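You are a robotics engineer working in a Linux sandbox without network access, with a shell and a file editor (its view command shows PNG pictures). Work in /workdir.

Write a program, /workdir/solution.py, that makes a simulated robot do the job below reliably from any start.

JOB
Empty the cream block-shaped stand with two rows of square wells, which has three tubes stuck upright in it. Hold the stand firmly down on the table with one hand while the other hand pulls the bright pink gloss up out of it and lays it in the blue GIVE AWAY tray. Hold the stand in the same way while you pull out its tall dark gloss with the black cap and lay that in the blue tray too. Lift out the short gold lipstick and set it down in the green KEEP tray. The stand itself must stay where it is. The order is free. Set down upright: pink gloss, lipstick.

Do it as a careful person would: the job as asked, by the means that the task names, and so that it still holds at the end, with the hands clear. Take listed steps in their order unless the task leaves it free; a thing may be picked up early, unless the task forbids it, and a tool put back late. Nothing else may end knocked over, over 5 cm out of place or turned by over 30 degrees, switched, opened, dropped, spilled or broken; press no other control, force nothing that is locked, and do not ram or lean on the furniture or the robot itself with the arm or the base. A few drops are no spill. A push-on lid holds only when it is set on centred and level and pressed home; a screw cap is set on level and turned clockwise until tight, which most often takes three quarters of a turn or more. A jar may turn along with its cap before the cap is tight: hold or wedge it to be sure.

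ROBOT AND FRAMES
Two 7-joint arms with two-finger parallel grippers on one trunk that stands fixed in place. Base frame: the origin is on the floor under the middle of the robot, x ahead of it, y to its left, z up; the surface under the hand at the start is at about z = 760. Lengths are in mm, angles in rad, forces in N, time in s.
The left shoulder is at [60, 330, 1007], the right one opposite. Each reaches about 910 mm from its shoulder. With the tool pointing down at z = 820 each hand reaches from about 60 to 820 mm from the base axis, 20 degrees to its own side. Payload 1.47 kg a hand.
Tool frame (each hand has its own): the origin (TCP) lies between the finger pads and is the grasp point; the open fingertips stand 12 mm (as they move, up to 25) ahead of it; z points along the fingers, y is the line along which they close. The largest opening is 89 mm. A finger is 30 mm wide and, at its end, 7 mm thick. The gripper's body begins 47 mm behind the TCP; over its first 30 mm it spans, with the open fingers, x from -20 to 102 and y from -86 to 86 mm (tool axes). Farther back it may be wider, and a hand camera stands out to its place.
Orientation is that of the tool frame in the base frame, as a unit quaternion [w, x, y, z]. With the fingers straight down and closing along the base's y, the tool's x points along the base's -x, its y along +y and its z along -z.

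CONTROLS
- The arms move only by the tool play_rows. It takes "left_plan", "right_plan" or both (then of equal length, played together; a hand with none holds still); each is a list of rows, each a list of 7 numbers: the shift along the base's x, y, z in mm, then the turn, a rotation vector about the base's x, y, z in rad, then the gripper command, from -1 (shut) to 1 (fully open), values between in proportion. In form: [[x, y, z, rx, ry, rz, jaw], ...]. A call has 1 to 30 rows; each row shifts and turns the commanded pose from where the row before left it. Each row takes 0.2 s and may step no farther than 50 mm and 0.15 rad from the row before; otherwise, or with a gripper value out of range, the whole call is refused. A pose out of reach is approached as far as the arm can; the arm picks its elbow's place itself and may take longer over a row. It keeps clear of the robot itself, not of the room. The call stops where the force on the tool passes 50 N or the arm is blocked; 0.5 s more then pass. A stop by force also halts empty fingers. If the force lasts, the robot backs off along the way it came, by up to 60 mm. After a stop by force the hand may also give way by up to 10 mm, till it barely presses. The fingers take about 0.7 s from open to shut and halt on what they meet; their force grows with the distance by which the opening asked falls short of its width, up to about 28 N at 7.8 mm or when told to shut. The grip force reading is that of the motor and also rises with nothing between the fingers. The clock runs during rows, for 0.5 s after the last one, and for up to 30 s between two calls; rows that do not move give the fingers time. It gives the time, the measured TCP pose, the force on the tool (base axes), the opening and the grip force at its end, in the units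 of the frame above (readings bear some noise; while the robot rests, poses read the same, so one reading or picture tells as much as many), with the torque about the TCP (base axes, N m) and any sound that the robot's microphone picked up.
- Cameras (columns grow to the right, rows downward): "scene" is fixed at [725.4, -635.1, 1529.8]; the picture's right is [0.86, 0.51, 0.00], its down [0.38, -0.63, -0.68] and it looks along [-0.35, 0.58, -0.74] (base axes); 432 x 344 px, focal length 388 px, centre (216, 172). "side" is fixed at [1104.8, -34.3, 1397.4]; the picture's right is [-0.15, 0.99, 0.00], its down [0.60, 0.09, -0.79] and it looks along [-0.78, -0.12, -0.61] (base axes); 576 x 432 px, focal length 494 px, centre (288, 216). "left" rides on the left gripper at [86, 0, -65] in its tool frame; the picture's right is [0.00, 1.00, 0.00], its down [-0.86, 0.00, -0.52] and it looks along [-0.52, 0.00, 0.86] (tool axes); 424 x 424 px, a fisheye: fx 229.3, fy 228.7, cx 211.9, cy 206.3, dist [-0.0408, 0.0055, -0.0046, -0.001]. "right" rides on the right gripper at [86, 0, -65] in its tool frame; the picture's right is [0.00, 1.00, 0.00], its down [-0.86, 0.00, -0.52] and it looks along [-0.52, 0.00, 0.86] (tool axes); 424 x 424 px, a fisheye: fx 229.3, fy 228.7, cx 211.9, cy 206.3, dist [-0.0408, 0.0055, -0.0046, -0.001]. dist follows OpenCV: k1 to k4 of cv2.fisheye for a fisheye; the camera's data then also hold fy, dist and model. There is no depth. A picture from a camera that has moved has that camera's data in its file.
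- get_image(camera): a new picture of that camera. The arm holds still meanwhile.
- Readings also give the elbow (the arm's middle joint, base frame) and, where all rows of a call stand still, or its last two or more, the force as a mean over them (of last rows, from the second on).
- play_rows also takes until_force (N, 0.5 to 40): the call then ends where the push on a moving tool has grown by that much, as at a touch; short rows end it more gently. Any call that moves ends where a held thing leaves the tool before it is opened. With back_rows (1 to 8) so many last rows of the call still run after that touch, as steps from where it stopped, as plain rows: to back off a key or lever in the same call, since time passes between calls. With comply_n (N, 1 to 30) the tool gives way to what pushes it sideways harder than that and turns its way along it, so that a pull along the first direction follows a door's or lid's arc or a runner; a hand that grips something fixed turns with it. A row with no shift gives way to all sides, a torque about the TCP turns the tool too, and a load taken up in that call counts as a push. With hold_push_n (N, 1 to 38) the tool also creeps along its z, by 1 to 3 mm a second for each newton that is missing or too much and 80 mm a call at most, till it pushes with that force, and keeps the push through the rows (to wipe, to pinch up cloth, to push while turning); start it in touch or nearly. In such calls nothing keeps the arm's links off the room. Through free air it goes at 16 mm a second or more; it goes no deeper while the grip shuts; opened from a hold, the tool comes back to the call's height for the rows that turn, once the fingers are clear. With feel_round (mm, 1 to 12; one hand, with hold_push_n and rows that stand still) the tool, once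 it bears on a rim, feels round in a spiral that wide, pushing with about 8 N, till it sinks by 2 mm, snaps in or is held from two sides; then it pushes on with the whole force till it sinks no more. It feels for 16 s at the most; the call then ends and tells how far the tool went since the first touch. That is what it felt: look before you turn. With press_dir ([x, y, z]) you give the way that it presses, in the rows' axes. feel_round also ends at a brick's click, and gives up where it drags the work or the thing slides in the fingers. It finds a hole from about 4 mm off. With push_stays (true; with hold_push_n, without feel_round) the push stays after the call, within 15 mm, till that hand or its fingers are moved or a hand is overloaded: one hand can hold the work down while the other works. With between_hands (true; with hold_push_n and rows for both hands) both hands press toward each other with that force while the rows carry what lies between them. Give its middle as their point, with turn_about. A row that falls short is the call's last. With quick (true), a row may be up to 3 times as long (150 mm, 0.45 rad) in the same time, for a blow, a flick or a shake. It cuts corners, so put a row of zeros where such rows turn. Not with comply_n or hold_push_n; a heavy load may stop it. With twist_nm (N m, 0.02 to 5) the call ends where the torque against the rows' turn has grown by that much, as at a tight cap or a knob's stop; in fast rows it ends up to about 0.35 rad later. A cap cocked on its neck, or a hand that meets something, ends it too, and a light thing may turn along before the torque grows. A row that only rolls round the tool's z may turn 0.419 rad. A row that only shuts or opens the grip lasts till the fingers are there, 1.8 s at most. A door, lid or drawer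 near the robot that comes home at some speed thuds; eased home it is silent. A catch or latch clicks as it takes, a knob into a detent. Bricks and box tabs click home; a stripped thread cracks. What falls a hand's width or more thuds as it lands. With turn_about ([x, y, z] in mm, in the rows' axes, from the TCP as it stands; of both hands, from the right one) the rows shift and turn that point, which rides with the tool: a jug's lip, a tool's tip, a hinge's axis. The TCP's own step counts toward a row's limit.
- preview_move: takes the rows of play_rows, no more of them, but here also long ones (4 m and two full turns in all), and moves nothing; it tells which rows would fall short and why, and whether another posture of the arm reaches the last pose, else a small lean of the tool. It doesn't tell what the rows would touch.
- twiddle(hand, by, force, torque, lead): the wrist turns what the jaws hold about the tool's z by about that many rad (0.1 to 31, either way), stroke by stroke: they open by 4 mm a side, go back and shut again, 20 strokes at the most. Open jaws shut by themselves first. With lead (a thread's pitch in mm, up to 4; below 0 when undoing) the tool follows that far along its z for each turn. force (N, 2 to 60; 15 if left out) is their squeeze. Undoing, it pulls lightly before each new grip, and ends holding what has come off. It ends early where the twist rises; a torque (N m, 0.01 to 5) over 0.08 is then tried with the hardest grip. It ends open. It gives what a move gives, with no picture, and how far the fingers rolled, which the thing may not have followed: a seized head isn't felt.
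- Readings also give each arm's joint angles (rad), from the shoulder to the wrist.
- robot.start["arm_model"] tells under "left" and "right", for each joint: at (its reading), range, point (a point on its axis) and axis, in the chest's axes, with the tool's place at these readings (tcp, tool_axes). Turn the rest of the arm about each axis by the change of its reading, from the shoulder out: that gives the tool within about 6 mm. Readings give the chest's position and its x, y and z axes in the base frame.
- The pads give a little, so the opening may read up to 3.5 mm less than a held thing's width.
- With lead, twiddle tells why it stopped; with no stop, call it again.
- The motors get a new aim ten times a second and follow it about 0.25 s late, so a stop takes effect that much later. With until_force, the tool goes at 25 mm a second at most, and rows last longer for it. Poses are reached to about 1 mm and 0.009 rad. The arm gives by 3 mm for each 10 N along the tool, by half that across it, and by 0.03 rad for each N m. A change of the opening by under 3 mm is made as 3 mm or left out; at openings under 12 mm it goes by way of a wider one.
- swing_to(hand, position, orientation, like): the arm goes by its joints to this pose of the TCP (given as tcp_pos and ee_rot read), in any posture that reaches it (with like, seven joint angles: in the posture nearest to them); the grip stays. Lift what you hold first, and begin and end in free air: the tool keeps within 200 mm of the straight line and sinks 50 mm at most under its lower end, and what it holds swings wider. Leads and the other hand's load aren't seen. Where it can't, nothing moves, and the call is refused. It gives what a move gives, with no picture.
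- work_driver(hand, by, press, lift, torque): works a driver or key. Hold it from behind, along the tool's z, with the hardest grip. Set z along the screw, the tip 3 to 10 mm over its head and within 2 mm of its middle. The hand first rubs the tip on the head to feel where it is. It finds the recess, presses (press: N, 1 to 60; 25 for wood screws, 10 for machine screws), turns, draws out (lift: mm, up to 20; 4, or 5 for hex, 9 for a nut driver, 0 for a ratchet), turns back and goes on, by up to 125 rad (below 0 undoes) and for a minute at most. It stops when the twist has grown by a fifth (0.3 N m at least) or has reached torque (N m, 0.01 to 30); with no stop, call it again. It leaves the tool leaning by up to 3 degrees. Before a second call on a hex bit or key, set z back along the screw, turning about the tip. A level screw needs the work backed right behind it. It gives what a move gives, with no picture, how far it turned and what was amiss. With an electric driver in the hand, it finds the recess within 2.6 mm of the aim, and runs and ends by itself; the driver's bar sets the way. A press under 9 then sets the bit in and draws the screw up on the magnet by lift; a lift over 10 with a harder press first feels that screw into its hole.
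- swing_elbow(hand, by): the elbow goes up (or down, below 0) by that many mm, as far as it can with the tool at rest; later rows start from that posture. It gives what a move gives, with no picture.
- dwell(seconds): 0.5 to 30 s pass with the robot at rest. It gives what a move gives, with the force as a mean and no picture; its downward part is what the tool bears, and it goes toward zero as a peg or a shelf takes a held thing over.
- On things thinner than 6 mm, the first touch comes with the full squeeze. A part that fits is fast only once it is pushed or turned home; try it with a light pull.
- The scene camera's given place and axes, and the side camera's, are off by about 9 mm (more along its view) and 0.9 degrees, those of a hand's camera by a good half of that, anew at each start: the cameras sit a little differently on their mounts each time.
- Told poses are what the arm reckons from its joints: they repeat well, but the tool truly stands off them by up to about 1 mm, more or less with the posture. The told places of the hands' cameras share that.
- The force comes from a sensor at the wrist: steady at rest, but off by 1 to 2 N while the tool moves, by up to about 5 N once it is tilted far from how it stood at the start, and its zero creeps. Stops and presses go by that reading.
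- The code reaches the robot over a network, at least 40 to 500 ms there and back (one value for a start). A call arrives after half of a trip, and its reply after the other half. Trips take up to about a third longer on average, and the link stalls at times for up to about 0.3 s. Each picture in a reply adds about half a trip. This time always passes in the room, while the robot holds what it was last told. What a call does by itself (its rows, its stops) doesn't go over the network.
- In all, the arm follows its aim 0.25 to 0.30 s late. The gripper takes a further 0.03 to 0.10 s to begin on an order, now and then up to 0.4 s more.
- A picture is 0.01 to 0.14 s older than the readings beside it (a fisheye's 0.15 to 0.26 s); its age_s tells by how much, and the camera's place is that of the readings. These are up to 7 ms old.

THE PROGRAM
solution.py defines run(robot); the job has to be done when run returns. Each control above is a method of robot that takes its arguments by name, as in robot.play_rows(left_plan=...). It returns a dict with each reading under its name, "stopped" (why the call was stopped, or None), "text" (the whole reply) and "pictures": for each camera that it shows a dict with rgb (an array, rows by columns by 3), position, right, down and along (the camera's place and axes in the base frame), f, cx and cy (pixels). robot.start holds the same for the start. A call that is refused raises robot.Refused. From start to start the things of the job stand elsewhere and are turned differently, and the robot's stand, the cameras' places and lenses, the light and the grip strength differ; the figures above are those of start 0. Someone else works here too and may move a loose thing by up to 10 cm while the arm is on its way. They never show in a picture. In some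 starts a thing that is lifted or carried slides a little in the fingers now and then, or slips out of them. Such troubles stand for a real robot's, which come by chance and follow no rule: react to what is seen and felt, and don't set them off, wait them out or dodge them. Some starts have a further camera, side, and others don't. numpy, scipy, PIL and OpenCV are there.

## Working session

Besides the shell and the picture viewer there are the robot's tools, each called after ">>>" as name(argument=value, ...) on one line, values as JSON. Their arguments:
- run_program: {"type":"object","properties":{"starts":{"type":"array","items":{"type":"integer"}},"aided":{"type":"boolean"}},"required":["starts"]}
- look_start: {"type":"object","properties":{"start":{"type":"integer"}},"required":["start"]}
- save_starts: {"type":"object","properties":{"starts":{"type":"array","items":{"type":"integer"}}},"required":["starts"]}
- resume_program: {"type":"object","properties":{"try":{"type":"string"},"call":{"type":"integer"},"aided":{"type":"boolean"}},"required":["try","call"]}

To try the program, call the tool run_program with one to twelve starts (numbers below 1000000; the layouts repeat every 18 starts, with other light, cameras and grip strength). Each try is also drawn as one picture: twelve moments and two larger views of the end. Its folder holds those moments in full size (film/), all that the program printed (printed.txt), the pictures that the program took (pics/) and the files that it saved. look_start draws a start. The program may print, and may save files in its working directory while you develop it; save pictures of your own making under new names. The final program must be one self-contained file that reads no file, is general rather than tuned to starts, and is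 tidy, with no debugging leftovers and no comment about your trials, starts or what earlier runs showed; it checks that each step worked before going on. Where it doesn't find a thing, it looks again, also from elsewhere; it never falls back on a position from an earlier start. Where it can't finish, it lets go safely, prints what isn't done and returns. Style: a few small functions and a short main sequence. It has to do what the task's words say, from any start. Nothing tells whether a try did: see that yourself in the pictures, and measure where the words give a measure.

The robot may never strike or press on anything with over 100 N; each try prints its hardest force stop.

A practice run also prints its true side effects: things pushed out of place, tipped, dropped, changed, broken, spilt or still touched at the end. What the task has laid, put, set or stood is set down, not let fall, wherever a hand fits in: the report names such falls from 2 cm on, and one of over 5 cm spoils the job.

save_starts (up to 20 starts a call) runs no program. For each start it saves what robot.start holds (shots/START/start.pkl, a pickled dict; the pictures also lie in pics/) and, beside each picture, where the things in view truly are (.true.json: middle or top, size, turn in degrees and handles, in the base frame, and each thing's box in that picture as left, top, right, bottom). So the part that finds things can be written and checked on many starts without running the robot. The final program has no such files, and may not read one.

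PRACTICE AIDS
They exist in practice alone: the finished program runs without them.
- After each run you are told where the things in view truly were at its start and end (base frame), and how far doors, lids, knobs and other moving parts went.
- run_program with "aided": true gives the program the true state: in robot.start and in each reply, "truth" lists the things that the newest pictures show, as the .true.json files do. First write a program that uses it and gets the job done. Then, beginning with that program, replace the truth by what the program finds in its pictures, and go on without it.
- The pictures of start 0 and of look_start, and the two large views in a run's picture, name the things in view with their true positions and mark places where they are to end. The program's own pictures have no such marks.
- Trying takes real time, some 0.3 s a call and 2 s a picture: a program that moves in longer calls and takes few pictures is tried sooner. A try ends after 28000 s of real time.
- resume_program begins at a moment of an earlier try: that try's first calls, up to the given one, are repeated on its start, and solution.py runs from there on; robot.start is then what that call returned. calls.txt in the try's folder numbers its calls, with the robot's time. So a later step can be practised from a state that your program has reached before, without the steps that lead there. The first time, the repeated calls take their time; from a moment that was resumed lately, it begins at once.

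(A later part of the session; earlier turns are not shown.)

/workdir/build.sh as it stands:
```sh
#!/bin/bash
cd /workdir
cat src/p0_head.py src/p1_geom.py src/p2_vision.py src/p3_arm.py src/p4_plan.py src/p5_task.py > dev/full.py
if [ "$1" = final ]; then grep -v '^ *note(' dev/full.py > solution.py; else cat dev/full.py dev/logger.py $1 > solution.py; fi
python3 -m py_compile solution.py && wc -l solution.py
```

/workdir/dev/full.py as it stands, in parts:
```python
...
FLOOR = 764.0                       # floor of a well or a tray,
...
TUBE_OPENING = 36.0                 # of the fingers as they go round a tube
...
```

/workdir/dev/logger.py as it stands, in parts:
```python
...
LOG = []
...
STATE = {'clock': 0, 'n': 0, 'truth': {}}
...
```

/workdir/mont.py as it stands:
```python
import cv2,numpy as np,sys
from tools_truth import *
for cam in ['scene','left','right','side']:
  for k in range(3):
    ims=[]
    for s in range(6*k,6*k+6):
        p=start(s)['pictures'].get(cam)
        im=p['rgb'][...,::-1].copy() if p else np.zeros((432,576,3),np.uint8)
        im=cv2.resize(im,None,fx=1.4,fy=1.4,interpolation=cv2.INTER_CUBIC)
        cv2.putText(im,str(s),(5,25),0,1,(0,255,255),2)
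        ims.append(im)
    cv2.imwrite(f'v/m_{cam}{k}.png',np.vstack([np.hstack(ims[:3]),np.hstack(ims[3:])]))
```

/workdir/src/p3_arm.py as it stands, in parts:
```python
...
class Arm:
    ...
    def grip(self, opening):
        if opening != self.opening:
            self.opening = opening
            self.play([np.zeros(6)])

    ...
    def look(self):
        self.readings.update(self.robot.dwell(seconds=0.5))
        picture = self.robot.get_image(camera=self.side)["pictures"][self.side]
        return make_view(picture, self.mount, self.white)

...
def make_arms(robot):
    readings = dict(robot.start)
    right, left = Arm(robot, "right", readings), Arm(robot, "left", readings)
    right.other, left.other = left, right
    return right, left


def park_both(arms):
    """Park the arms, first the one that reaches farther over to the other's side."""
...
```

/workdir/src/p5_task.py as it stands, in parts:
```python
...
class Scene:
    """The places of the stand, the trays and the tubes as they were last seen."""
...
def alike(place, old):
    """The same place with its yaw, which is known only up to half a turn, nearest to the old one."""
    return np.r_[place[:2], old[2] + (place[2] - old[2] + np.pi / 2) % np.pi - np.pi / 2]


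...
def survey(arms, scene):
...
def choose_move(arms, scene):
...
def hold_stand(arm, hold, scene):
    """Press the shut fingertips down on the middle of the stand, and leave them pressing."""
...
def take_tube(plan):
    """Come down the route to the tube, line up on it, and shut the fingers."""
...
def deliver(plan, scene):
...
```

```bash
cd /workdir && cat src/p2_vision.py src/p3_arm.py
```

```text
# ---------------------------------------------------------------- vision

View = namedtuple("View", "picture position axes rgb")      # axes: right, down and along
MAP_STEP = 2.0                                              # mm per pixel of a map of the table


def make_view(picture, mount, white):
    """A picture with the camera's mounting error (turn, shift) and colour cast taken out."""
    axes = np.array([picture["right"], picture["down"], picture["along"]])
    return View(picture, picture["position"] + mount[3:] @ axes, turn(mount[:3]) @ axes,
                ((picture["rgb"] + 8.0) / white).astype(np.float32))


def sample(view, image, points):
    """What an image of the view's size shows at points of the room; zero outside it."""
    lens = view.picture
    x, y, z = np.moveaxis((points - view.position) @ view.axes.T, -1, 0)
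    if "dist" in lens:
        angle = np.arctan2(np.hypot(x, y), z)
        scale = angle * np.polyval([*lens["dist"][::-1], 1], angle ** 2) / (np.hypot(x, y) + 1e-9)
    else:
        scale = 1 / np.maximum(z, 1e-3)
    columns, rows = (np.float32(c + f * scale * d).reshape(-1, z.shape[-1]) for c, f, d in (
        (lens["cx"], lens["f"], x), (lens["cy"], lens.get("fy", lens["f"]), y)))
    return cv2.remap(image, columns, rows, cv2.INTER_LINEAR).reshape(z.shape + image.shape[2:])


def ramp(value, low, high):
    return np.clip((value - low) / (high - low), 0, 1)


def likeness(view, colour):
    """How much each pixel looks like a colour, from 0 to 1."""
    r, g, b = np.moveaxis(np.log(view.rgb), -1, 0)
    if colour == "pink":
        return ramp(r - g, 0.4, 0.8) * ramp(b - g, 0.15, 0.4)
    if colour == "gold":
        return ramp(g - b, 0.15, 0.35) * ramp(r - g, 0.45, 0.3)
    if colour == "black":
        return ramp(r, -0.8, -1.1) * ramp(r - g, 0.3, 0.15)
    tint = ramp(b - r, 0.1, 0.2) if colour == "blue" else ramp(g - (r + b) / 2, 0.02, 0.06)
    return tint * ramp(g, -1.0, -0.7)


def lightness(view):
    """Cream stands out most from the red-brown table in green and blue."""
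    return np.log(view.rgb[..., 1] + view.rgb[..., 2] + 0.2)


def map_points(around, z):
    """A level grid round a place, or over the whole work area."""
    x0, x1, y0, y1 = (230, 950, -560, 560) if around is None else (
        np.repeat(around[:2], 2) + [-230, 230, -230, 230])
    x, y = np.meshgrid(np.arange(x0, x1, MAP_STEP), np.arange(y0, y1, MAP_STEP))
    return np.dstack([x, y, np.full_like(x, z)])


def stencil(yaw):
    """Coordinates along and across a turned thing, for the pixels of a filter kernel."""
    steps = MAP_STEP * np.arange(-58, 59)
    grid = np.dstack([*np.meshgrid(steps, steps), np.zeros((117, 117))])
    return np.moveaxis(to_local((0, 0, yaw), grid), -1, 0)


def mean_under(image, kernel):
    return cv2.filter2D(image, -1, np.float32(kernel / kernel.sum()), borderType=cv2.BORDER_CONSTANT)


def best_place(points, score_at):
    """The highest score over the map and all yaws, and its place (x, y, yaw)."""
    best = (-np.inf, None)
    for yaw in np.radians(range(0, 180, 3)):
        _, score, _, (column, row) = cv2.minMaxLoc(score_at(yaw))
        if score > best[0]:
            best = (score, np.array([*points[row, column, :2], yaw]))
    return best


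def find_stand(view, around=None):
    """Search for the grid of thin light lines that the stand's walls make."""
    points = map_points(around, STAND_TOP)
    light = sample(view, lightness(view), points)

    def lines(normal):
        shift = 6 / MAP_STEP * heading(normal)[:2]
        beside = [cv2.warpAffine(light, np.c_[np.eye(2), s], light.shape[::-1]) for s in (shift, -shift)]
        return np.tanh((light - np.maximum(*beside)) / 0.15)

    def score_at(yaw):
        u, v = stencil(yaw)
        inside = (abs(u) < STAND_HALF[0] + 1) & (abs(v) < STAND_HALF[1] + 1)
        du, dv = (abs((w + PITCH / 2) % PITCH - PITCH / 2) for w in (u, v))
        return (0.5 * mean_under(lines(yaw), inside * (dv > 5) * ramp(du, 1.5, 0.5))
                + 0.5 * mean_under(lines(yaw + np.pi / 2), inside * (du > 5) * ramp(dv, 1.5, 0.5)))

    return best_place(points, score_at)


def find_tray(view, colour, around=None):
    """Search for a tray-sized patch of the colour."""
    points = map_points(around, (TABLE + TRAY_TOP) / 2)
    tinted = sample(view, likeness(view, colour), points)

    def score_at(yaw):
        u, v = stencil(yaw)
        out = np.maximum(abs(u) - TRAY_HALF[0], abs(v) - TRAY_HALF[1])
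        return (0.5 * mean_under(tinted, out < 0) + 0.5 * mean_under(tinted, (out < 0) & (out > -16))
                - mean_under(tinted, (out > 0) & (out < 16)))

    return best_place(points, score_at)


def wall_marks(view, stand):
    """Points on the rims of the stand's walls: their rays, each wall's normal and offset, colours."""
    walls = [((u, v), (1, 0)) for u in range(-3, 4) for v in (-0.5, 0.5)]
    walls += [((u + 0.5, v), (0, 1)) for u in range(-3, 3) for v in (-1, 0, 1)]
    middle, normal = np.array(walls).transpose(1, 0, 2) * [[[PITCH]], [[1]]]
    across, along = np.arange(-14, 14.01, 0.25), np.linspace(-7, 7, 7)
    uv = (middle[:, None, None] + across[:, None, None] * normal[:, None, None]
          + along[:, None] * normal[:, None, None, ::-1])
    profile = sample(view, lightness(view), to_base(stand, uv, STAND_TOP)).mean(2)
    peak = 24 + gaussian_filter1d(profile, 5, order=2)[:, 24:-24].argmin(1)
    level = [profile[np.arange(len(walls)), peak + k] for k in (0, -20, 20)]
    seen = level[0] - np.maximum(level[1], level[2]) > 0.08
    points = to_base(stand, middle + across[peak, None] * normal, STAND_TOP)[seen]
    return (points - view.position) @ view.axes.T, normal[seen], np.sum(middle * normal, 1)[seen], points


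def fit_stand(pictures, guesses, mount, white, calibrate=False):
    """Fit the stand's place to one hand's pictures, and the camera's mounting error as well if asked.

    Also gives, for the worst picture, the share of the 32 wall pieces that agree with the fit.
    """
    freedom = np.repeat([0.03, 20], 3) * calibrate

    def misses(x):
        result = []
        for picture, (rays, normal, offset, _) in zip(pictures, marks):
            axes = np.array([picture["right"], picture["down"], picture["along"]])
            error = mount + freedom * x[3:]
            position, rays = picture["position"] + error[3:] @ axes, rays @ turn(error[:3]) @ axes
            points = position + rays * (STAND_TOP - position[2]) / rays[:, 2:]
            result.append(np.sum(to_local(x[:3], points) * normal, 1) - offset)
        return result

    x = np.r_[guesses[0], np.zeros(6)]
    for _ in range(3):
        views = [make_view(picture, mount + freedom * x[3:], white) for picture in pictures]
        marks = [wall_marks(view, guess) for view, guess in zip(views, guesses)]
        for loss in ("soft_l1", "cauchy"):
            x = least_squares(lambda x: np.concatenate([*misses(x), x[3:]]), x, loss=loss, f_scale=0.6,
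                              x_scale="jac").x
        guesses = [x[:3]] * len(pictures)
    return x[:3], mount + freedom * x[3:], min(np.sum(abs(m) < 1.5) for m in misses(x)) / 32


def cap_score(view, tube, feet, axis):
    """How well the view shows the tube's cap, for a batch of places of its foot."""
    toward = view.position - feet - tube.length * axis
    side = np.cross(axis, toward)
    side /= np.linalg.norm(side, axis=-1, keepdims=True) + 1e-9
    away = np.cross(axis, side)
    r, top = tube.radius, tube.length
    heights = np.linspace(top - tube.cap + 8, top - 1, 4)
    inner = [(h, s * r, 0) for h in heights for s in (-0.7, 0, 0.7)]
    inner += [(top - 1, s * r, a * r) for s, a in ((-0.5, 0.5), (0, 0.7), (0.5, 0.5), (0, -0.7))]
    outer = [(h, s * (r + 2.5), 0) for h in heights for s in (-1, 1)]
    outer += [(top + 1, s * (r + 2.5), a * (r + 2.5)) for s, a in ((-0.6, 0.8), (0, 1), (0, 1), (0.6, 0.8))]
    frame = np.stack(np.broadcast_arrays(axis, side, away), -2)
    like = likeness(view, tube.colour)
    inside, outside = (sample(view, like, feet[:, None] + np.array(p) @ frame).mean(1) for p in (inner, outer))
    return inside - outside


def locate_tube(views, tube, guesses, reach):
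    """The best place for the foot of a standing tube within reach of any guess, and its score."""
    steps = np.linspace(-reach, reach, 2 * reach + 1)
    feet = (np.array(guesses)[:, None] + list(product(steps, steps, [0]))).reshape(-1, 3)
    scores = np.mean([cap_score(view, tube, feet, UP) for view in views], 0)
    near_best = scores >= scores.max() - 0.03
    near_best &= np.linalg.norm(feet - feet[scores.argmax()], axis=1) < 5
    return scores.max(), feet[near_best].mean(0)


# ---------------------------------------------------------------- arms

class Arm:
    """One arm with its gripper and camera. Both arms share the newest readings."""

    def __init__(self, robot, side, readings):
        self.robot, self.side, self.readings = robot, side, readings
        self.chain = Chain(robot.start, side)
        self.outward = 1 if side == "left" else -1
        self.other = None
        self.opening = FULL_OPENING
        self.holding_down = False
        self.mount, self.white, self.calibrated = np.zeros(6), np.full(3, 200.0), False
        p, R = np.array([[330.0, 430 * self.outward, 1080]]), tool_axes(np.pi, 0)[None]
        self.home = Pose(p[0], R[0], self.chain.solve(p, R)[0][0])

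    def read(self, name):
        return np.array(self.readings[f"{self.side}_{name}"])

    @property
    def pose(self):
        return Pose(self.read("tcp_pos"), Rotation.from_quat(np.roll(self.read("ee_rot"), -1)).as_matrix(),
                    self.read("joint angles"))

    def balls(self):
        return self.chain.balls(self.pose.q[None], hand_balls(self.opening))[0]

    def play(self, rows, **options):
        """Play rows of shifts and turns, and tell why they were stopped, if they were."""
        rows = [[*map(float, row), 2 * self.opening / FULL_OPENING - 1] for row in rows]
        for first in range(0, len(rows), 30):
            self.readings.update(self.robot.play_rows(**{f"{self.side}_plan": rows[first:first + 30]}, **options))
            if self.readings["stopped"]:
                break
        return self.readings["stopped"]

    def line(self, p, R=None, step=40):
        now = self.pose
        shift, spin = p - now.p, np.zeros(3) if R is None else turn_between(now.R, R)
        count = int(max(np.linalg.norm(shift) / step, np.linalg.norm(spin) / 0.12)) + 1
        return [np.r_[shift, spin] / count] * count

    def move(self, p, R=None, step=40, **options):
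        """Go straight to a pose; it is a setback to be stopped or to fall short."""
        stopped = self.play(self.line(p, R, step), **options)
        if stopped or np.linalg.norm(self.pose.p - p) > 5:
            raise Setback(f"the {self.side} hand did not get where it should ({stopped or 'out of reach'})")

    def touch_down(self, lowest, force):
        """Sink slowly until something bears the tool, and tell whether anything did."""
        return bool(self.play(self.line(np.r_[self.pose.p[:2], lowest], step=1.5), until_force=force))

    def grip(self, opening):
        if opening != self.opening:
            self.opening = opening
            self.play([np.zeros(6)])

    def rise(self):
        """Go straight up to where the arm may swing. This also ends a press on the stand."""
        self.holding_down = False
        if self.pose.p[2] < TRAVEL - 5:
            self.play(self.line(np.r_[self.pose.p[:2], TRAVEL], step=25))

    def swing(self, goal):
        """Swing to the goal, or to over it if it is low, provided that the way is clear."""
        way = self.chain.balls(np.linspace(self.pose.q, goal.q, 15), hand_balls(self.opening))
        lift = np.linspace(0, max(TRAVEL - goal.p[2], 0), 15)
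        way[:, :len(hand_balls(0)), 2] += lift[:, None]
        if gap_to_balls(way, self.other.balls()).min() < 5 or (way @ [0, 0, 1, -1]).min() < CARRY:
            return False
        try:
            self.readings.update(self.robot.swing_to(
                hand=self.side, position=(goal.p + lift[-1] * UP).tolist(), like=goal.q.tolist(),
                orientation=np.roll(Rotation.from_matrix(goal.R).as_quat(), 1).tolist()))
        except self.robot.Refused:
            return False
        return not self.readings["stopped"]

    def travel(self, goal):
        """Go to a pose from anywhere, by way of the parking place if need be."""
        self.rise()
        if not (self.swing(goal) or self.swing(self.home) and self.swing(goal)):
            raise Setback(f"the {self.side} arm found no clear way")
        if goal.p[2] < TRAVEL:
            self.move(goal.p, goal.R)

    def park(self):
        if np.linalg.norm(self.pose.p - self.home.p) > 5:
            self.travel(self.home)

    def look(self):
        self.readings.update(self.robot.dwell(seconds=0.5))
        picture = self.robot.get_image(camera=self.side)["pictures"][self.side]
        return make_view(picture, self.mount, self.white)

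    def look_at(self, target, in_tool, roll=0.0, least_lean=0.0):
        """Take a picture with the target at a given point of the tool frame, leaning to reach it."""
        azimuth = np.arctan2(*(self.chain.points[0] - target)[1::-1])
        leans = np.arange(least_lean, 1.1, 0.15)
        R = np.array([tool_axes(azimuth, lean, roll) for lean in leans])
        p = target - R @ np.array(in_tool, float)
        p[:, 2] = np.maximum(p[:, 2], STAND_TOP + 150)
        options = reachable(self, p, R, leans ** 2, 40)
        if not options:
            return None
        self.travel(options[0][1])
        return self.look()


def make_arms(robot):
    readings = dict(robot.start)
    right, left = Arm(robot, "right", readings), Arm(robot, "left", readings)
    right.other, left.other = left, right
    return right, left


def park_both(arms):
    """Park the arms, first the one that reaches farther over to the other's side."""
    for arm in arms:
        arm.rise()
    for arm in sorted(arms, key=lambda arm: arm.outward * arm.pose.p[1]):
        arm.park()
```

```bash
cd /workdir && cat src/p4_plan.py src/p5_task.py dev/logger.py tools_truth.py dev/mont.py dev/plantest.py
```

```text
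# ---------------------------------------------------------------- planning

Plan = namedtuple("Plan", "cost tube arm grasp route holder hold")


def load_of(tube, grasp):
    """Balls that fill a held tube, from its foot to its top, in the tool frame."""
    centres = tube.foot + np.outer(np.linspace(0, tube.length, 10), tube.axis)
    return np.c_[(centres - grasp.p) @ grasp.R, np.full(10, tube.radius + 1)]


def reachable(arm, p, R, cost, rise):
    """Those tool poses that the arm reaches on a vertical way, as (cost, pose), best first."""
    keep = np.isfinite(cost)
    if not keep.any():
        return []
    p, R, cost = p[keep], R[keep], cost[keep]
    q, strain = arm.chain.solve(p, R)
    cost = cost + np.maximum(strain, arm.chain.solve(p + rise * UP, R, q)[1])
    cost += shortfall((arm.chain.link_balls(q) @ [0, 0, 1, -1]).min(1) - TABLE, 60, 130)
    return [(cost[i], Pose(p[i], R[i], q[i])) for i in np.argsort(cost) if np.isfinite(cost[i])]


def grasp_options(arm, tube, blocks):
    """Ways to take a standing tube: the fingers close level, and the tool leans about that line."""
    azimuth, lean, height = np.array(list(product(
        np.radians(range(0, 360, 15)), np.radians([0, 15, -15, 30, -30, 45, 60, 72]),
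        (58, tube.length - 16)))).T
    R = np.array([tool_axes(a, l) for a, l in zip(azimuth, lean)])
    p = tube.foot + np.outer(height, tube.axis) - 10 * R[:, :, 2]
    gap = np.minimum(*(gap_to_blocks(posed(hand_balls(opening), p, R), blocks)
                       for opening in (TUBE_OPENING, 2 * tube.radius)))
    cost = shortfall(gap, 3, 8) + 0.4 * lean ** 2 + 0.01 * (height - 58)
    return reachable(arm, p, R, cost, CARRY - FLOOR)


def hold_options(arm, stand, blocks):
    """Ways to press the shut fingertips on a crossing of the stand's inner walls."""
    azimuth, lean, roll, along = np.array(list(product(
        np.radians(range(0, 360, 20)), np.radians([20, 35, 50, 62]), np.radians([0, 180, 90, -90]),
        PITCH * np.arange(-2, 3)))).T
    R = np.array([tool_axes(*angles) for angles in zip(azimuth, lean, roll)])
    tip = np.c_[np.round(-15 * np.cos(roll)), np.round(7 * np.sin(roll)), np.full(len(R), 25)]
    p = to_base(stand, np.c_[along, 0 * along], STAND_TOP) - (R @ tip[..., None])[..., 0]
    balls = posed(hand_balls(0), p, R)
    upper = balls[:, hand_balls(0)[:, 2] < -20]
    gap = np.minimum(gap_to_blocks(balls, blocks) - 5,
                     gap_to_blocks(upper, [Block(stand, STAND_HALF, 0, STAND_TOP)]))
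    cost = (shortfall(gap, 2, 12) + 0.3 * lean ** 2 + 0.25 * np.sin(roll) ** 2
            + 0.05 * (along / PITCH) ** 2)
    return reachable(arm, p, R, cost, 100)


def plan_route(arm, grasp, load, goals, blocks, others):
    """The best way from a grasp to standing the load at a goal: up, aside, over the goal, down."""
    axis = grasp.R @ (load[-1, :3] - load[0, :3])
    upright = Rotation.align_vectors([UP], [axis])[0].as_matrix() @ grasp.R
    asides = [np.zeros(3), *(120 * heading(np.radians(range(0, 360, 45))))]
    goal, yaw, aside = map(np.array, zip(*product(goals, np.radians(range(-150, 151, 30)), asides)))
    R = turn(np.outer(yaw, UP)) @ upright
    down = goal - R @ load[0, :3]
    over = down + (CARRY - FLOOR) * UP
    lifted = np.tile([*grasp.p[:2], over[0, 2]], (len(R), 1))
    level = np.tile(grasp.R, (len(R), 1, 1))
    stops = [(np.tile(grasp.p, (len(R), 1)), level), (lifted, level), (lifted + aside, level),
             (over, R), (down, R)]
    tool_balls = np.vstack([hand_balls(TUBE_OPENING), load])
    alive, q = np.arange(len(R)), np.tile(grasp.q, (len(R), 1))
    worst, postures = np.zeros(len(R)), []
    for (p0, R0), (p1, R1), count in zip(stops, stops[1:], (3, 3, 9, 3)):
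        for share in np.linspace(0, 1, count + 1)[1:]:
            p = (p0 + share * (p1 - p0))[alive]
            Rs = (turn(share * turn_between(R0, R1)) @ R0)[alive]
            q[alive], strain = arm.chain.solve(p, Rs, q[alive])
            balls = arm.chain.balls(q[alive], tool_balls)
            gap = gap_to_blocks(np.delete(balls, len(tool_balls) - 1 - np.arange(len(load)), 1), blocks)
            cost = strain + shortfall(gap_to_balls(balls, others), 8, 30) + shortfall(gap, 6, 14)
            worst[alive] = np.maximum(worst[alive], cost)
            alive = alive[np.isfinite(cost)]
            if not len(alive):
                return np.inf, None
        postures.append(q.copy())
    total = worst + 0.05 * yaw ** 2 + 0.1 * aside.any(1)
    best = total.argmin()
    return total[best], [Pose(p[best], R[best], q[best]) for (p, R), q in zip(stops[1:], postures)]


def pairings(arm, grasps, holder, holds):
    """Grasps with a hold that leaves them room, as (cost, grasp, hold), best first."""
    costs = np.array([cost for cost, _ in holds])
    holding = holder.chain.balls(np.array([hold.q for _, hold in holds]), hand_balls(0))
    pairs = []
    for cost, grasp in grasps:
        pulling = raised(arm.chain.balls(grasp.q[None], hand_balls(TUBE_OPENING))[0], (0, 55, 110))
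        total = cost + costs + shortfall(gap_to_balls(holding, pulling), 8, 30)
        pairs += [(total[i], grasp, holds[i][1]) for i in np.argsort(total)[:2] if np.isfinite(total[i])]
    return sorted(pairs, key=lambda pair: pair[0])


def plan_move(scene, tube, arm, other, hold_on=True):
    """How one arm takes a tube to its tray, while the other holds the stand or stays parked."""
    blocks = scene.blocks(but=tube)
    grasps = grasp_options(arm, tube, blocks)[:80]
    holding = tube.needs_hold and tube.state == "in stand"
    if holding:
        holds = hold_options(other, scene.stand, scene.blocks(stand=False))[:400]
        pairs = pairings(arm, grasps, other, holds) if holds else []
    else:
        pairs = [(cost, grasp, None) for cost, grasp in grasps]
    best = Plan(np.inf, *[None] * 6)
    for cost, grasp, hold in pairs[:60]:
        if cost + 0.2 >= best.cost:
            break
        others = other.chain.balls((hold if holding and hold_on else other.home).q[None], hand_balls(0))[0]
        extra, route = plan_route(arm, grasp, load_of(tube, grasp), scene.spots(tube), blocks, others)
        if cost + extra < best.cost:
            best = Plan(cost + extra, tube, arm, grasp, route, other if holding else None, hold)
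    return best


# ---------------------------------------------------------------- what lies where

class Scene:
    """The places of the stand, the trays and the tubes as they were last seen."""

    def __init__(self):
        self.stand, self.trays, self.tubes = None, {}, make_tubes()

    def blocks(self, but=None, stand=True):
        blocks = [Block(self.stand, STAND_HALF, 0, STAND_TOP)] if stand else []
        blocks += [Block(place, TRAY_HALF, 0, TRAY_TOP) for place in self.trays.values()]
        return blocks + [Block((*t.foot[:2], 0), (0, 0), t.radius, t.foot[2] + t.length)
                         for t in self.tubes if t is not but and t.foot is not None]

    def wells(self):
        return to_base(self.stand, PITCH * np.array(list(product(np.arange(-2.5, 3), (-0.5, 0.5)))), FLOOR)

    def spots(self, tube):
        """Free places for a tube in its tray."""
        spots = to_base(self.trays[tube.tray], [(-42, 0), (42, 0)] if tube.tray == "blue" else [(0, 0)], FLOOR)
        return [spot for spot in spots
                if all(np.linalg.norm(spot - t.foot) > 50 for t in self.tubes if t.state == "done")]


def alike(place, old):
    """The same place with its yaw, which is known only up to half a turn, nearest to the old one."""
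    return np.r_[place[:2], old[2] + (place[2] - old[2] + np.pi / 2) % np.pi - np.pi / 2]


def wide_pictures(arms, targets):
    pictures = []
    for x, y in targets:
        arm = arms[y > 0]
        arm.other.park()
        view = arm.look_at(np.array([x, y, TABLE]), (-25, 0, 310), least_lean=0.3)
        pictures += [(arm, view.picture)] if view else []
    return pictures


def measure_stand(arm, rough):
    """Look at the stand from three sides to learn its place and how the hand's camera sits and tints."""
    arm.other.park()
    target = np.r_[rough[:2], STAND_TOP]
    views = [arm.look_at(target, in_tool, roll) for in_tool, roll in (
        ((30, 0, 160), -1.7), ((-10, 0, 200), 0.0), ((60, 0, 160), 1.7))]
    views = [view for view in views if view]
    found = [find_stand(view, rough) for view in views]
    if len(views) < 2 or min(score for score, _ in found) < 0.35:
        raise Setback("the stand is not where it was seen")
    pictures = [view.picture for view in views]
    stand, mount, agreeing = fit_stand(pictures, [alike(place, rough) for _, place in found],
                                       arm.mount, arm.white, calibrate=not arm.calibrated)
    note("measure", arm.side, found, stand, mount, agreeing)
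    if agreeing < 0.5:
        raise Setback("the pictures of the stand do not agree")
    views = [make_view(picture, mount, 1.0) for picture in pictures]
    rims = np.vstack([sample(view, view.rgb, wall_marks(view, stand)[3]) for view in views])
    arm.mount, arm.white, arm.calibrated = mount, np.percentile(rims, 70, axis=0), True
    return stand, [make_view(picture, arm.mount, arm.white) for picture in pictures]


def survey(arms, scene):
    park_both(arms)
    wide = wide_pictures(arms, [(540, -200), (540, 170)])

    def best(find, *args):
        return max((find(make_view(picture, arm.mount, arm.white), *args) for arm, picture in wide),
                   key=lambda found: found[0])

    score, scene.stand = best(find_stand)
    note("wide stand", score, scene.stand)
    views = []
    for arm in arms[::-1]:
        scene.stand, close = measure_stand(arm, scene.stand)
        views += close
    for colour in ("blue", "green"):
        score, scene.trays[colour] = best(find_tray, colour)
        note("wide tray", colour, score, scene.trays[colour])
    for tube in scene.tubes:
        if tube.state != "done":
            score, foot = locate_tube(views, tube, scene.wells(), 4)
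            note("well", tube.name, score, foot)
            tube.foot, tube.axis, tube.state = foot, UP, "in stand"
    park_both(arms)


# ---------------------------------------------------------------- the steps

def choose_move(arms, scene):
    todo = [tube for tube in scene.tubes if tube.state in ("in stand", "astray")]
    for hold_on in (True, False):
        best = Plan(np.inf, *[None] * 6)
        for arm, tube in product(arms, todo):
            best = min(best, plan_move(scene, tube, arm, arm.other, hold_on), key=lambda plan: plan.cost)
            if best.cost < 0.6:
                break
        if np.isfinite(best.cost):
            return best
    raise Setback("no tube can be reached safely")


def hold_stand(arm, hold, scene):
    """Press the shut fingertips down on the middle of the stand, and leave them pressing."""
    arm.grip(0)
    arm.travel(hold._replace(p=hold.p + 100 * UP))
    score, place = find_stand(arm.look(), scene.stand)
    note("hold look", score, place)
    if score > 0.35 and np.linalg.norm(place[:2] - scene.stand[:2]) > 6:
        raise Setback("the stand has been moved")
    arm.move(hold.p + 8 * UP, hold.R, step=5, until_force=5)
    touched = arm.touch_down(hold.p[2] - 7, 4)
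    note("hold touch", touched, arm.pose.p - hold.p)
    if not touched:
        raise Setback("the stand is not under the holding hand")
    arm.play([np.zeros(6)] * 5, hold_push_n=HOLD_FORCE, press_dir=[0, 0, -1], push_stays=True)
    note("hold", arm.read("force"), arm.pose.p - hold.p)
    if arm.read("force")[2] < 0.6 * HOLD_FORCE:
        raise Setback("the stand is not held down")
    arm.holding_down = True


def take_tube(plan):
    """Come down the route to the tube, line up on it, and shut the fingers."""
    arm, tube, grasp = plan.arm, plan.tube, plan.grasp
    lifted, aside, over, _ = plan.route
    arm.grip(TUBE_OPENING)
    arm.travel(over)
    for stop in (aside, lifted):
        arm.move(stop.p, stop.R)
    arm.move(grasp.p + 65 * UP, grasp.R)
    score, foot = locate_tube([arm.look()], tube, [tube.foot], 8)
    note("line up", tube.name, score, foot, foot - tube.foot)
    arm.move(grasp.p, grasp.R, step=5, until_force=5)
    arm.grip(0)
    note("grip", arm.read("gripper_width"), arm.read("force"), arm.other.read("force"))
    if abs(arm.read("gripper_width") - 2 * tube.radius + 0.5) > 3:
        raise Setback(f"the fingers missed the {tube.name}")
    tube.state = "in hand"


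def deliver(plan, scene):
    arm, tube = plan.arm, plan.tube
    lifted, aside, over, down = plan.route
    load = load_of(tube, arm.pose)
    arm.move(arm.pose.p + 3 * UP, step=3)
    note("pull", arm.read("force"))
    arm.move(lifted.p, step=12)
    for stop in (aside, over):
        arm.move(stop.p, stop.R, step=25)
    score, place = find_tray(arm.look(), tube.tray, scene.trays[tube.tray])
    note("tray look", tube.tray, score, place)
    arm.move(down.p + 30 * UP, down.R, step=5, until_force=4)
    touched = arm.touch_down(down.p[2] - 8, 3)
    note("set down", touched, arm.pose.p - down.p, arm.other.read("force"))
    tube.foot = np.r_[(arm.pose.p + arm.pose.R @ load[0, :3])[:2], FLOOR]
    arm.grip(TUBE_OPENING)
    arm.move(down.p + 75 * UP, step=15)
    score, foot = locate_tube([arm.look()], tube, [tube.foot], 8)
    note("check", tube.name, score, foot, foot - tube.foot)
    tube.state = "done"


def run(robot):
    arms, scene = make_arms(robot), Scene()
    survey(arms, scene)
    while any(tube.state != "done" for tube in scene.tubes):
        plan = choose_move(arms, scene)
        note("plan", plan.tube.name, plan.arm.side, plan.cost)
        if plan.hold:
            hold_stand(plan.holder, plan.hold, scene)
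        take_tube(plan)
        deliver(plan, scene)
        park_both(arms)


# ======== development logger (not part of the final program)
import pickle, time, traceback
np.set_printoptions(precision=2, suppress=True, linewidth=200)
LOG = []
KEYS = {'lipstick stand': 'stand', 'give away tray': 'blue', 'keep tray': 'green', 'berry lip gloss': 'dark', 'berry lip gloss wand': 'darkcap',
        'fuchsia lip gloss': 'pink', 'fuchsia lip gloss wand': 'pinkcap', 'scarlet lipstick': 'gold', 'scarlet lipstick cap': 'goldcap'}
STATE = {'clock': 0, 'n': 0, 'truth': {}}
def note(*a):
    print('[%d %.0fs]' % (STATE['n'], STATE['clock']), *[round(float(x), 2) if isinstance(x, (float, np.floating)) else x for x in a])
    LOG.append(('note', a))
class Spy:
    def __init__(s, robot):
        s._r = robot; s.start = robot.start; s.Refused = robot.Refused; s._see(robot.start)
    def _see(s, r):
        for t in r.get('truth', []):
            k = KEYS.get(t['name'])
            if k and ('centre' in t or k in ('blue', 'green')):
                c = np.array(t.get('centre') or np.add(t['top'], [0, 0, 10])); old = STATE['truth'].get(k)
                new = (c, t['yaw'], t.get('tilt', 0))
                if old is not None and ((k in ('stand', 'blue', 'green') and np.linalg.norm(c - old[0]) > 1.8) or abs(new[2] - old[2]) > 1):
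                    print('   TRUTH change', STATE['n'], k, old, '->', new)
                STATE['truth'][k] = new
    def __getattr__(s, name):
        f = getattr(s._r, name)
        def call(**k):
            STATE['n'] += 1
            try: r = f(**k)
            except s.Refused as e:
                print('   REFUSED', name, e); raise
            STATE['clock'] = r.get('clock', STATE['clock']); s._see(r)
            extra = [l for l in r['text'].split('\n') if any(w in l for w in ('sound', 'reach', 'short', 'heard', 'slid', 'slip'))]
            if extra or (r['stopped'] and 'as much as was asked' not in r['stopped']): print('   CALL', STATE['n'], name, r['stopped'], extra)
            LOG.append((name, k, {a: b for a, b in r.items() if a != 'text'}, dict(STATE['truth'])))
            return r
        return call
_run = run
def run(robot):
    t0 = time.process_time()
    try: _run(Spy(robot))
    except Exception: print(traceback.format_exc())
    print('TRUTH end', STATE['truth'], 'cpu %.0f' % (time.process_time() - t0))
    pickle.dump(LOG, open('log.pkl', 'wb'))
import json,glob,pickle,numpy as np
def truth(s):
    T={}
    for f in glob.glob(f'shots/{s}/pics/*.true.json'):
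        for t in json.load(open(f))['things']:
            k=t['name']+('_top' if 'top' in t else '')
            T[k]=t
    return T
def start(s): return pickle.load(open(f'shots/{s}/start.pkl','rb'))
if __name__=='__main__':
  for s in range(18):
    T=truth(s); d=start(s)
    print('==',s,list(d['pictures']),d['left_tcp_pos'],d['right_tcp_pos'],d['chest position'],d['pictures']['scene']['position'])
    st=T['lipstick stand'];a=np.radians(st['yaw']);R=np.array([[np.cos(a),np.sin(a)],[-np.sin(a),np.cos(a)]])
    for k,t in sorted(T.items()):
        c=t.get('centre',t.get('top'))
        print('   %-26s'%k,c,t['size'],t['yaw'],t.get('tilt'),t.get('foot_top_z'),(R@(np.array(c[:2])-st['centre'][:2])).round(0))
import cv2,sys,numpy as np
out=sys.argv[1]; sc=float(sys.argv[2]); nc=int(sys.argv[3]); ims=[]
for f in sys.argv[4:]:
    im=cv2.imread(f); k=sc*424/im.shape[0]
    im=cv2.resize(im,None,fx=k,fy=k,interpolation=cv2.INTER_CUBIC); cv2.putText(im,f.split('/')[-1][:-4],(4,16),0,.5,(0,255,255),1); ims.append(im)
rows=[np.hstack([i[:min(j.shape[0] for j in ims)] for i in ims[k:k+nc]]) for k in range(0,len(ims),nc)]
W=max(r.shape[1] for r in rows)
cv2.imwrite(out,np.vstack([np.pad(r,((0,0),(0,W-r.shape[1]),(0,0))) for r in rows]))
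import sys,time; sys.path[:0]=['.']
from tools_truth import truth,start
for f in ('p0_head','p1_geom','p4_plan'): exec(open(f'src/{f}.py').read())
np.set_printoptions(precision=2,suppress=True,linewidth=170)
class A:
    def __init__(s,d,side):
        s.side=side; s.chain=Chain(d,side); sg=1 if side=='left' else -1
        p=np.array([[330.,430*sg,1080]]); R=tool_axes(np.pi,0)[None]; q,c=s.chain.solve(p,R); s.home=Pose(p[0],R[0],q[0])
class S:
    def blocks(s,but=None,stand=True):
        b=[Block(s.stand,STAND_HALF,0,STAND_TOP)] if stand else []
        b+=[Block(t,TRAY_HALF,0,TRAY_TOP) for t in s.trays.values()]
        return b+[Block((*t.foot[:2],0),(0,0),t.radius,t.foot[2]+t.length) for t in s.tubes if t is not but]
    def spots(s,tube):
        sp=to_base(s.trays[tube.tray],[[-42,0],[42,0]] if tube.tray=='blue' else [[0,0]],FLOOR)
        return [p for p in sp if all(np.linalg.norm(p-t.foot)>50 for t in s.tubes if t.state=='done')]
def desc(P):
    z=P.R[:,2]; return 'lean %2.0f az %4.0f camz %4.1f q%s'%(np.degrees(np.arccos(-z[2].clip(-1,1))),np.degrees(np.arctan2(-z[1],-z[0])),P.R[2,0],P.q.round(1))
for n in map(int,sys.argv[1:]):
    d=start(n);T=truth(n);L,R=A(d,'left'),A(d,'right');s=S()
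    pl=lambda t:np.array([*t.get('centre',t.get('top'))[:2],np.radians(t['yaw'])])
    s.stand=pl(T['lipstick stand']); s.trays={'blue':pl(T['give away tray_top']),'green':pl(T['keep tray_top'])}
    s.tubes=make_tubes()
    for t,w in zip(s.tubes,[(-70,-14),(-70,14),(70,14)]): t.foot=to_base(s.stand,w,FLOOR); t.axis=UP; t.state='in stand'
    print('==',n,s.stand[:2],np.degrees(s.stand[2]).round())
    while True:
        todo=[t for t in s.tubes if t.state!='done']
        if not todo: break
        if not todo[0].needs_hold: todo=todo[:1]
        t0=time.time()
        plans=[plan_move(s,t,a,o) for t in todo for a,o in((R,L),(L,R))]
        b=min(plans,key=lambda p:p.cost)
        print('  ',np.array([p.cost for p in plans]),'%.1fs'%(time.time()-t0),end=' ')
        if b.tube is None: print('FAIL'); break
        print(b.tube.name[:4],b.arm.side[0],desc(b.grasp),'| hold',desc(b.hold) if b.hold else '')
        b.tube.foot=b.route[-1].p+b.route[-1].R@load_of(b.tube,b.grasp)[0,:3]; b.tube.state='done'
```

```bash
cd /workdir && ls runs runs/007_start0 runs/007_start0/pics && cat runs/007_start0/printed.txt; python3 dev/mont.py v/a.png 1 3 $(ls runs/007_start0/pics/*.png | grep -v 000_ | head -6)
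```

```text
runs:
002_start0
003_start0
004_start1
007_start0

runs/007_start0:
calls.txt
film
film.png
log.pkl
pics
printed.txt
solution.py

runs/007_start0/pics:
000_left.json
000_left.png
000_right.json
000_right.png
000_scene.json
000_scene.png
000_side.json
000_side.png
006_right.json
006_right.png
011_left.json
011_left.png
016_left.json
016_left.png
021_left.json
021_left.png
026_left.json
026_left.png
[9 14s] wide stand 0.82 [392.   -14.     1.88]
[21 31s] measure left [(0.5784907937049866, array([398.  , -46.  ,   1.88])), (0.7132750749588013, array([392.  , -14.  ,   1.88])), (0.5911644101142883, array([386.  , -12.  ,   1.88]))] [393.33 -29.83   1.71] [ -0.48   0.04  -0.16   3.02 101.65  64.67] 0.44
Traceback (most recent call last):
  File "solution.py", line 835, in run
    try: _run(Spy(robot))
         ~~~~^^^^^^^^^^^^
  File "solution.py", line 786, in run
    survey(arms, scene)
    ~~~~~~^^^^^^^^^^^^^
  File "solution.py", line 695, in survey
    scene.stand, close = measure_stand(arm, scene.stand)
                         ~~~~~~~~~~~~~^^^^^^^^^^^^^^^^^^
  File "solution.py", line 676, in measure_stand
    raise Setback("the pictures of the stand do not agree")
<run_path>.Setback: the pictures of the stand do not agree

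TRUTH end {'stand': (array([388., -16., 778.]), -73.0, 0), 'pink': (array([422., -79., 794.]), -28.0, 0), 'blue': (array([ 443., -289.,  774.]), -36.0, 0), 'dark': (array([381.,  55., 796.]), -103.0, 0), 'green': (array([ 665., -120.,  774.]), -90.0, 0), 'darkcap': (array([381.,  55., 815.]), -103.0, 0), 'goldcap': (array([354.,  47., 817.]), -93.0, 0), 'pinkcap': (array([422., -79., 812.]), -28.0, 0), 'gold': (array([354.,  47., 779.]), -93.0, 0)} cpu 3
```

View /workdir/v/a.png

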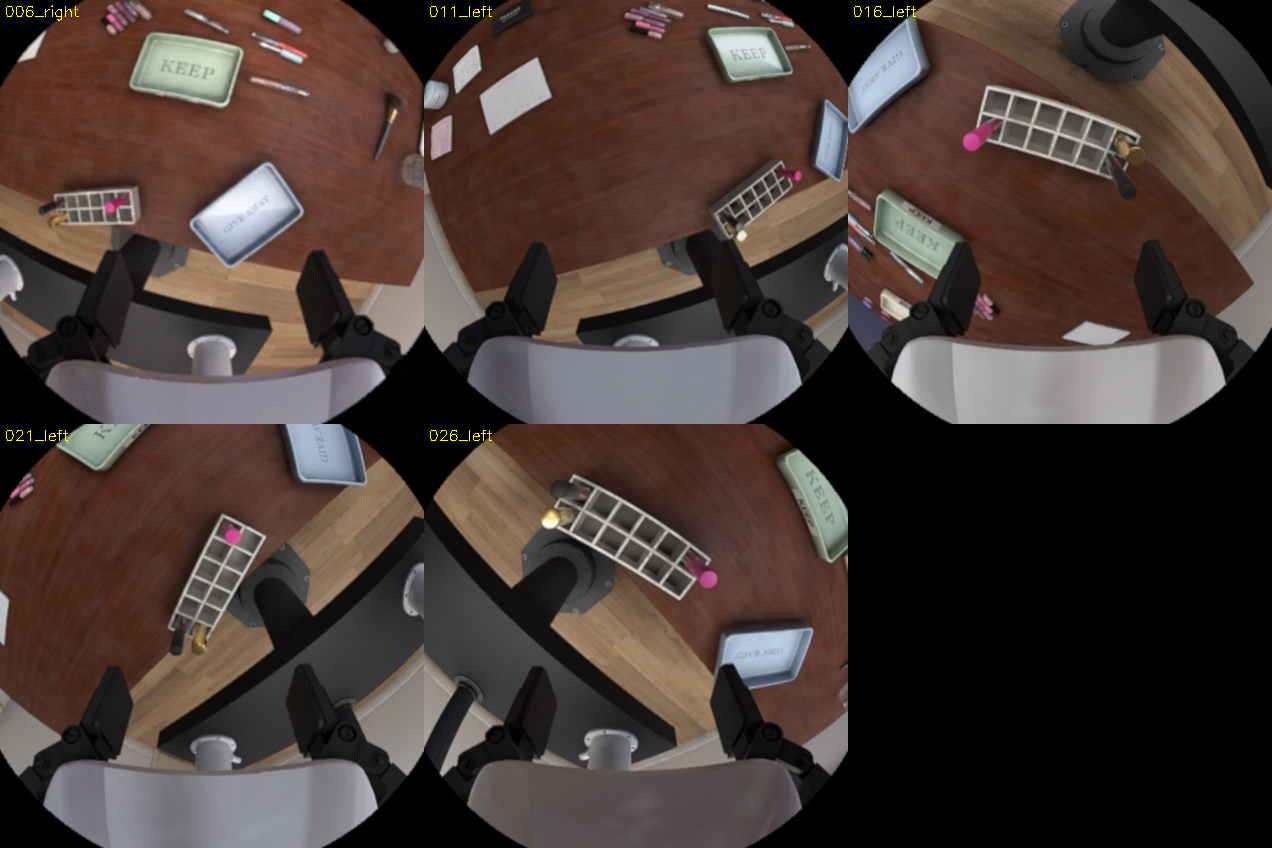

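```bash
cd /workdir && cat > dev/truthy.py <<'EOF'

# ======== truth in place of vision (development only)
def _place(k):
    c, yaw, _ = STATE['truth'][k]
    return np.array([c[0], c[1], np.radians(yaw) % np.pi])
def find_stand(view, around=None): return 0.9, _place('stand')
def find_tray(view, colour, around=None): return 0.9, _place(colour)
def fit_stand(pictures, guesses, mount, white, calibrate=False): return alike(_place('stand'), guesses[0]), mount, 1.0
def locate_tube(views, tube, guesses, reach):
    c = STATE['truth'][tube.name.split()[0]][0]
    return 0.9, np.array([c[0], c[1], FLOOR])
def _run(robot):
    arms, scene = make_arms(robot), Scene()
    for attempt in range(3):
        try:
            survey(arms, scene)
            while any(tube.state != "done" for tube in scene.tubes):
                plan = choose_move(arms, scene)
                note("plan", plan.tube.name, plan.arm.side, plan.cost)
                if plan.hold:
                    hold_stand(plan.holder, plan.hold, scene)
                take_tube(plan)
                deliver(plan, scene)
                park_both(arms)
            return
        except Setback as e:
            note("SETBACK", str(e))
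            if any(t.state == "in hand" for t in scene.tubes):
                for a in arms: a.look()
                return
            for a in arms:
                if not a.holding_down: a.grip(TUBE_OPENING)
_note = note
def note(*a):
    if a[0] in ("SETBACK", "plan", "grip", "set down", "hold touch"): _note(*a)
    else: LOG.append(('note', a))
EOF
./build.sh dev/truthy.py
```

```text
874 solution.py
```

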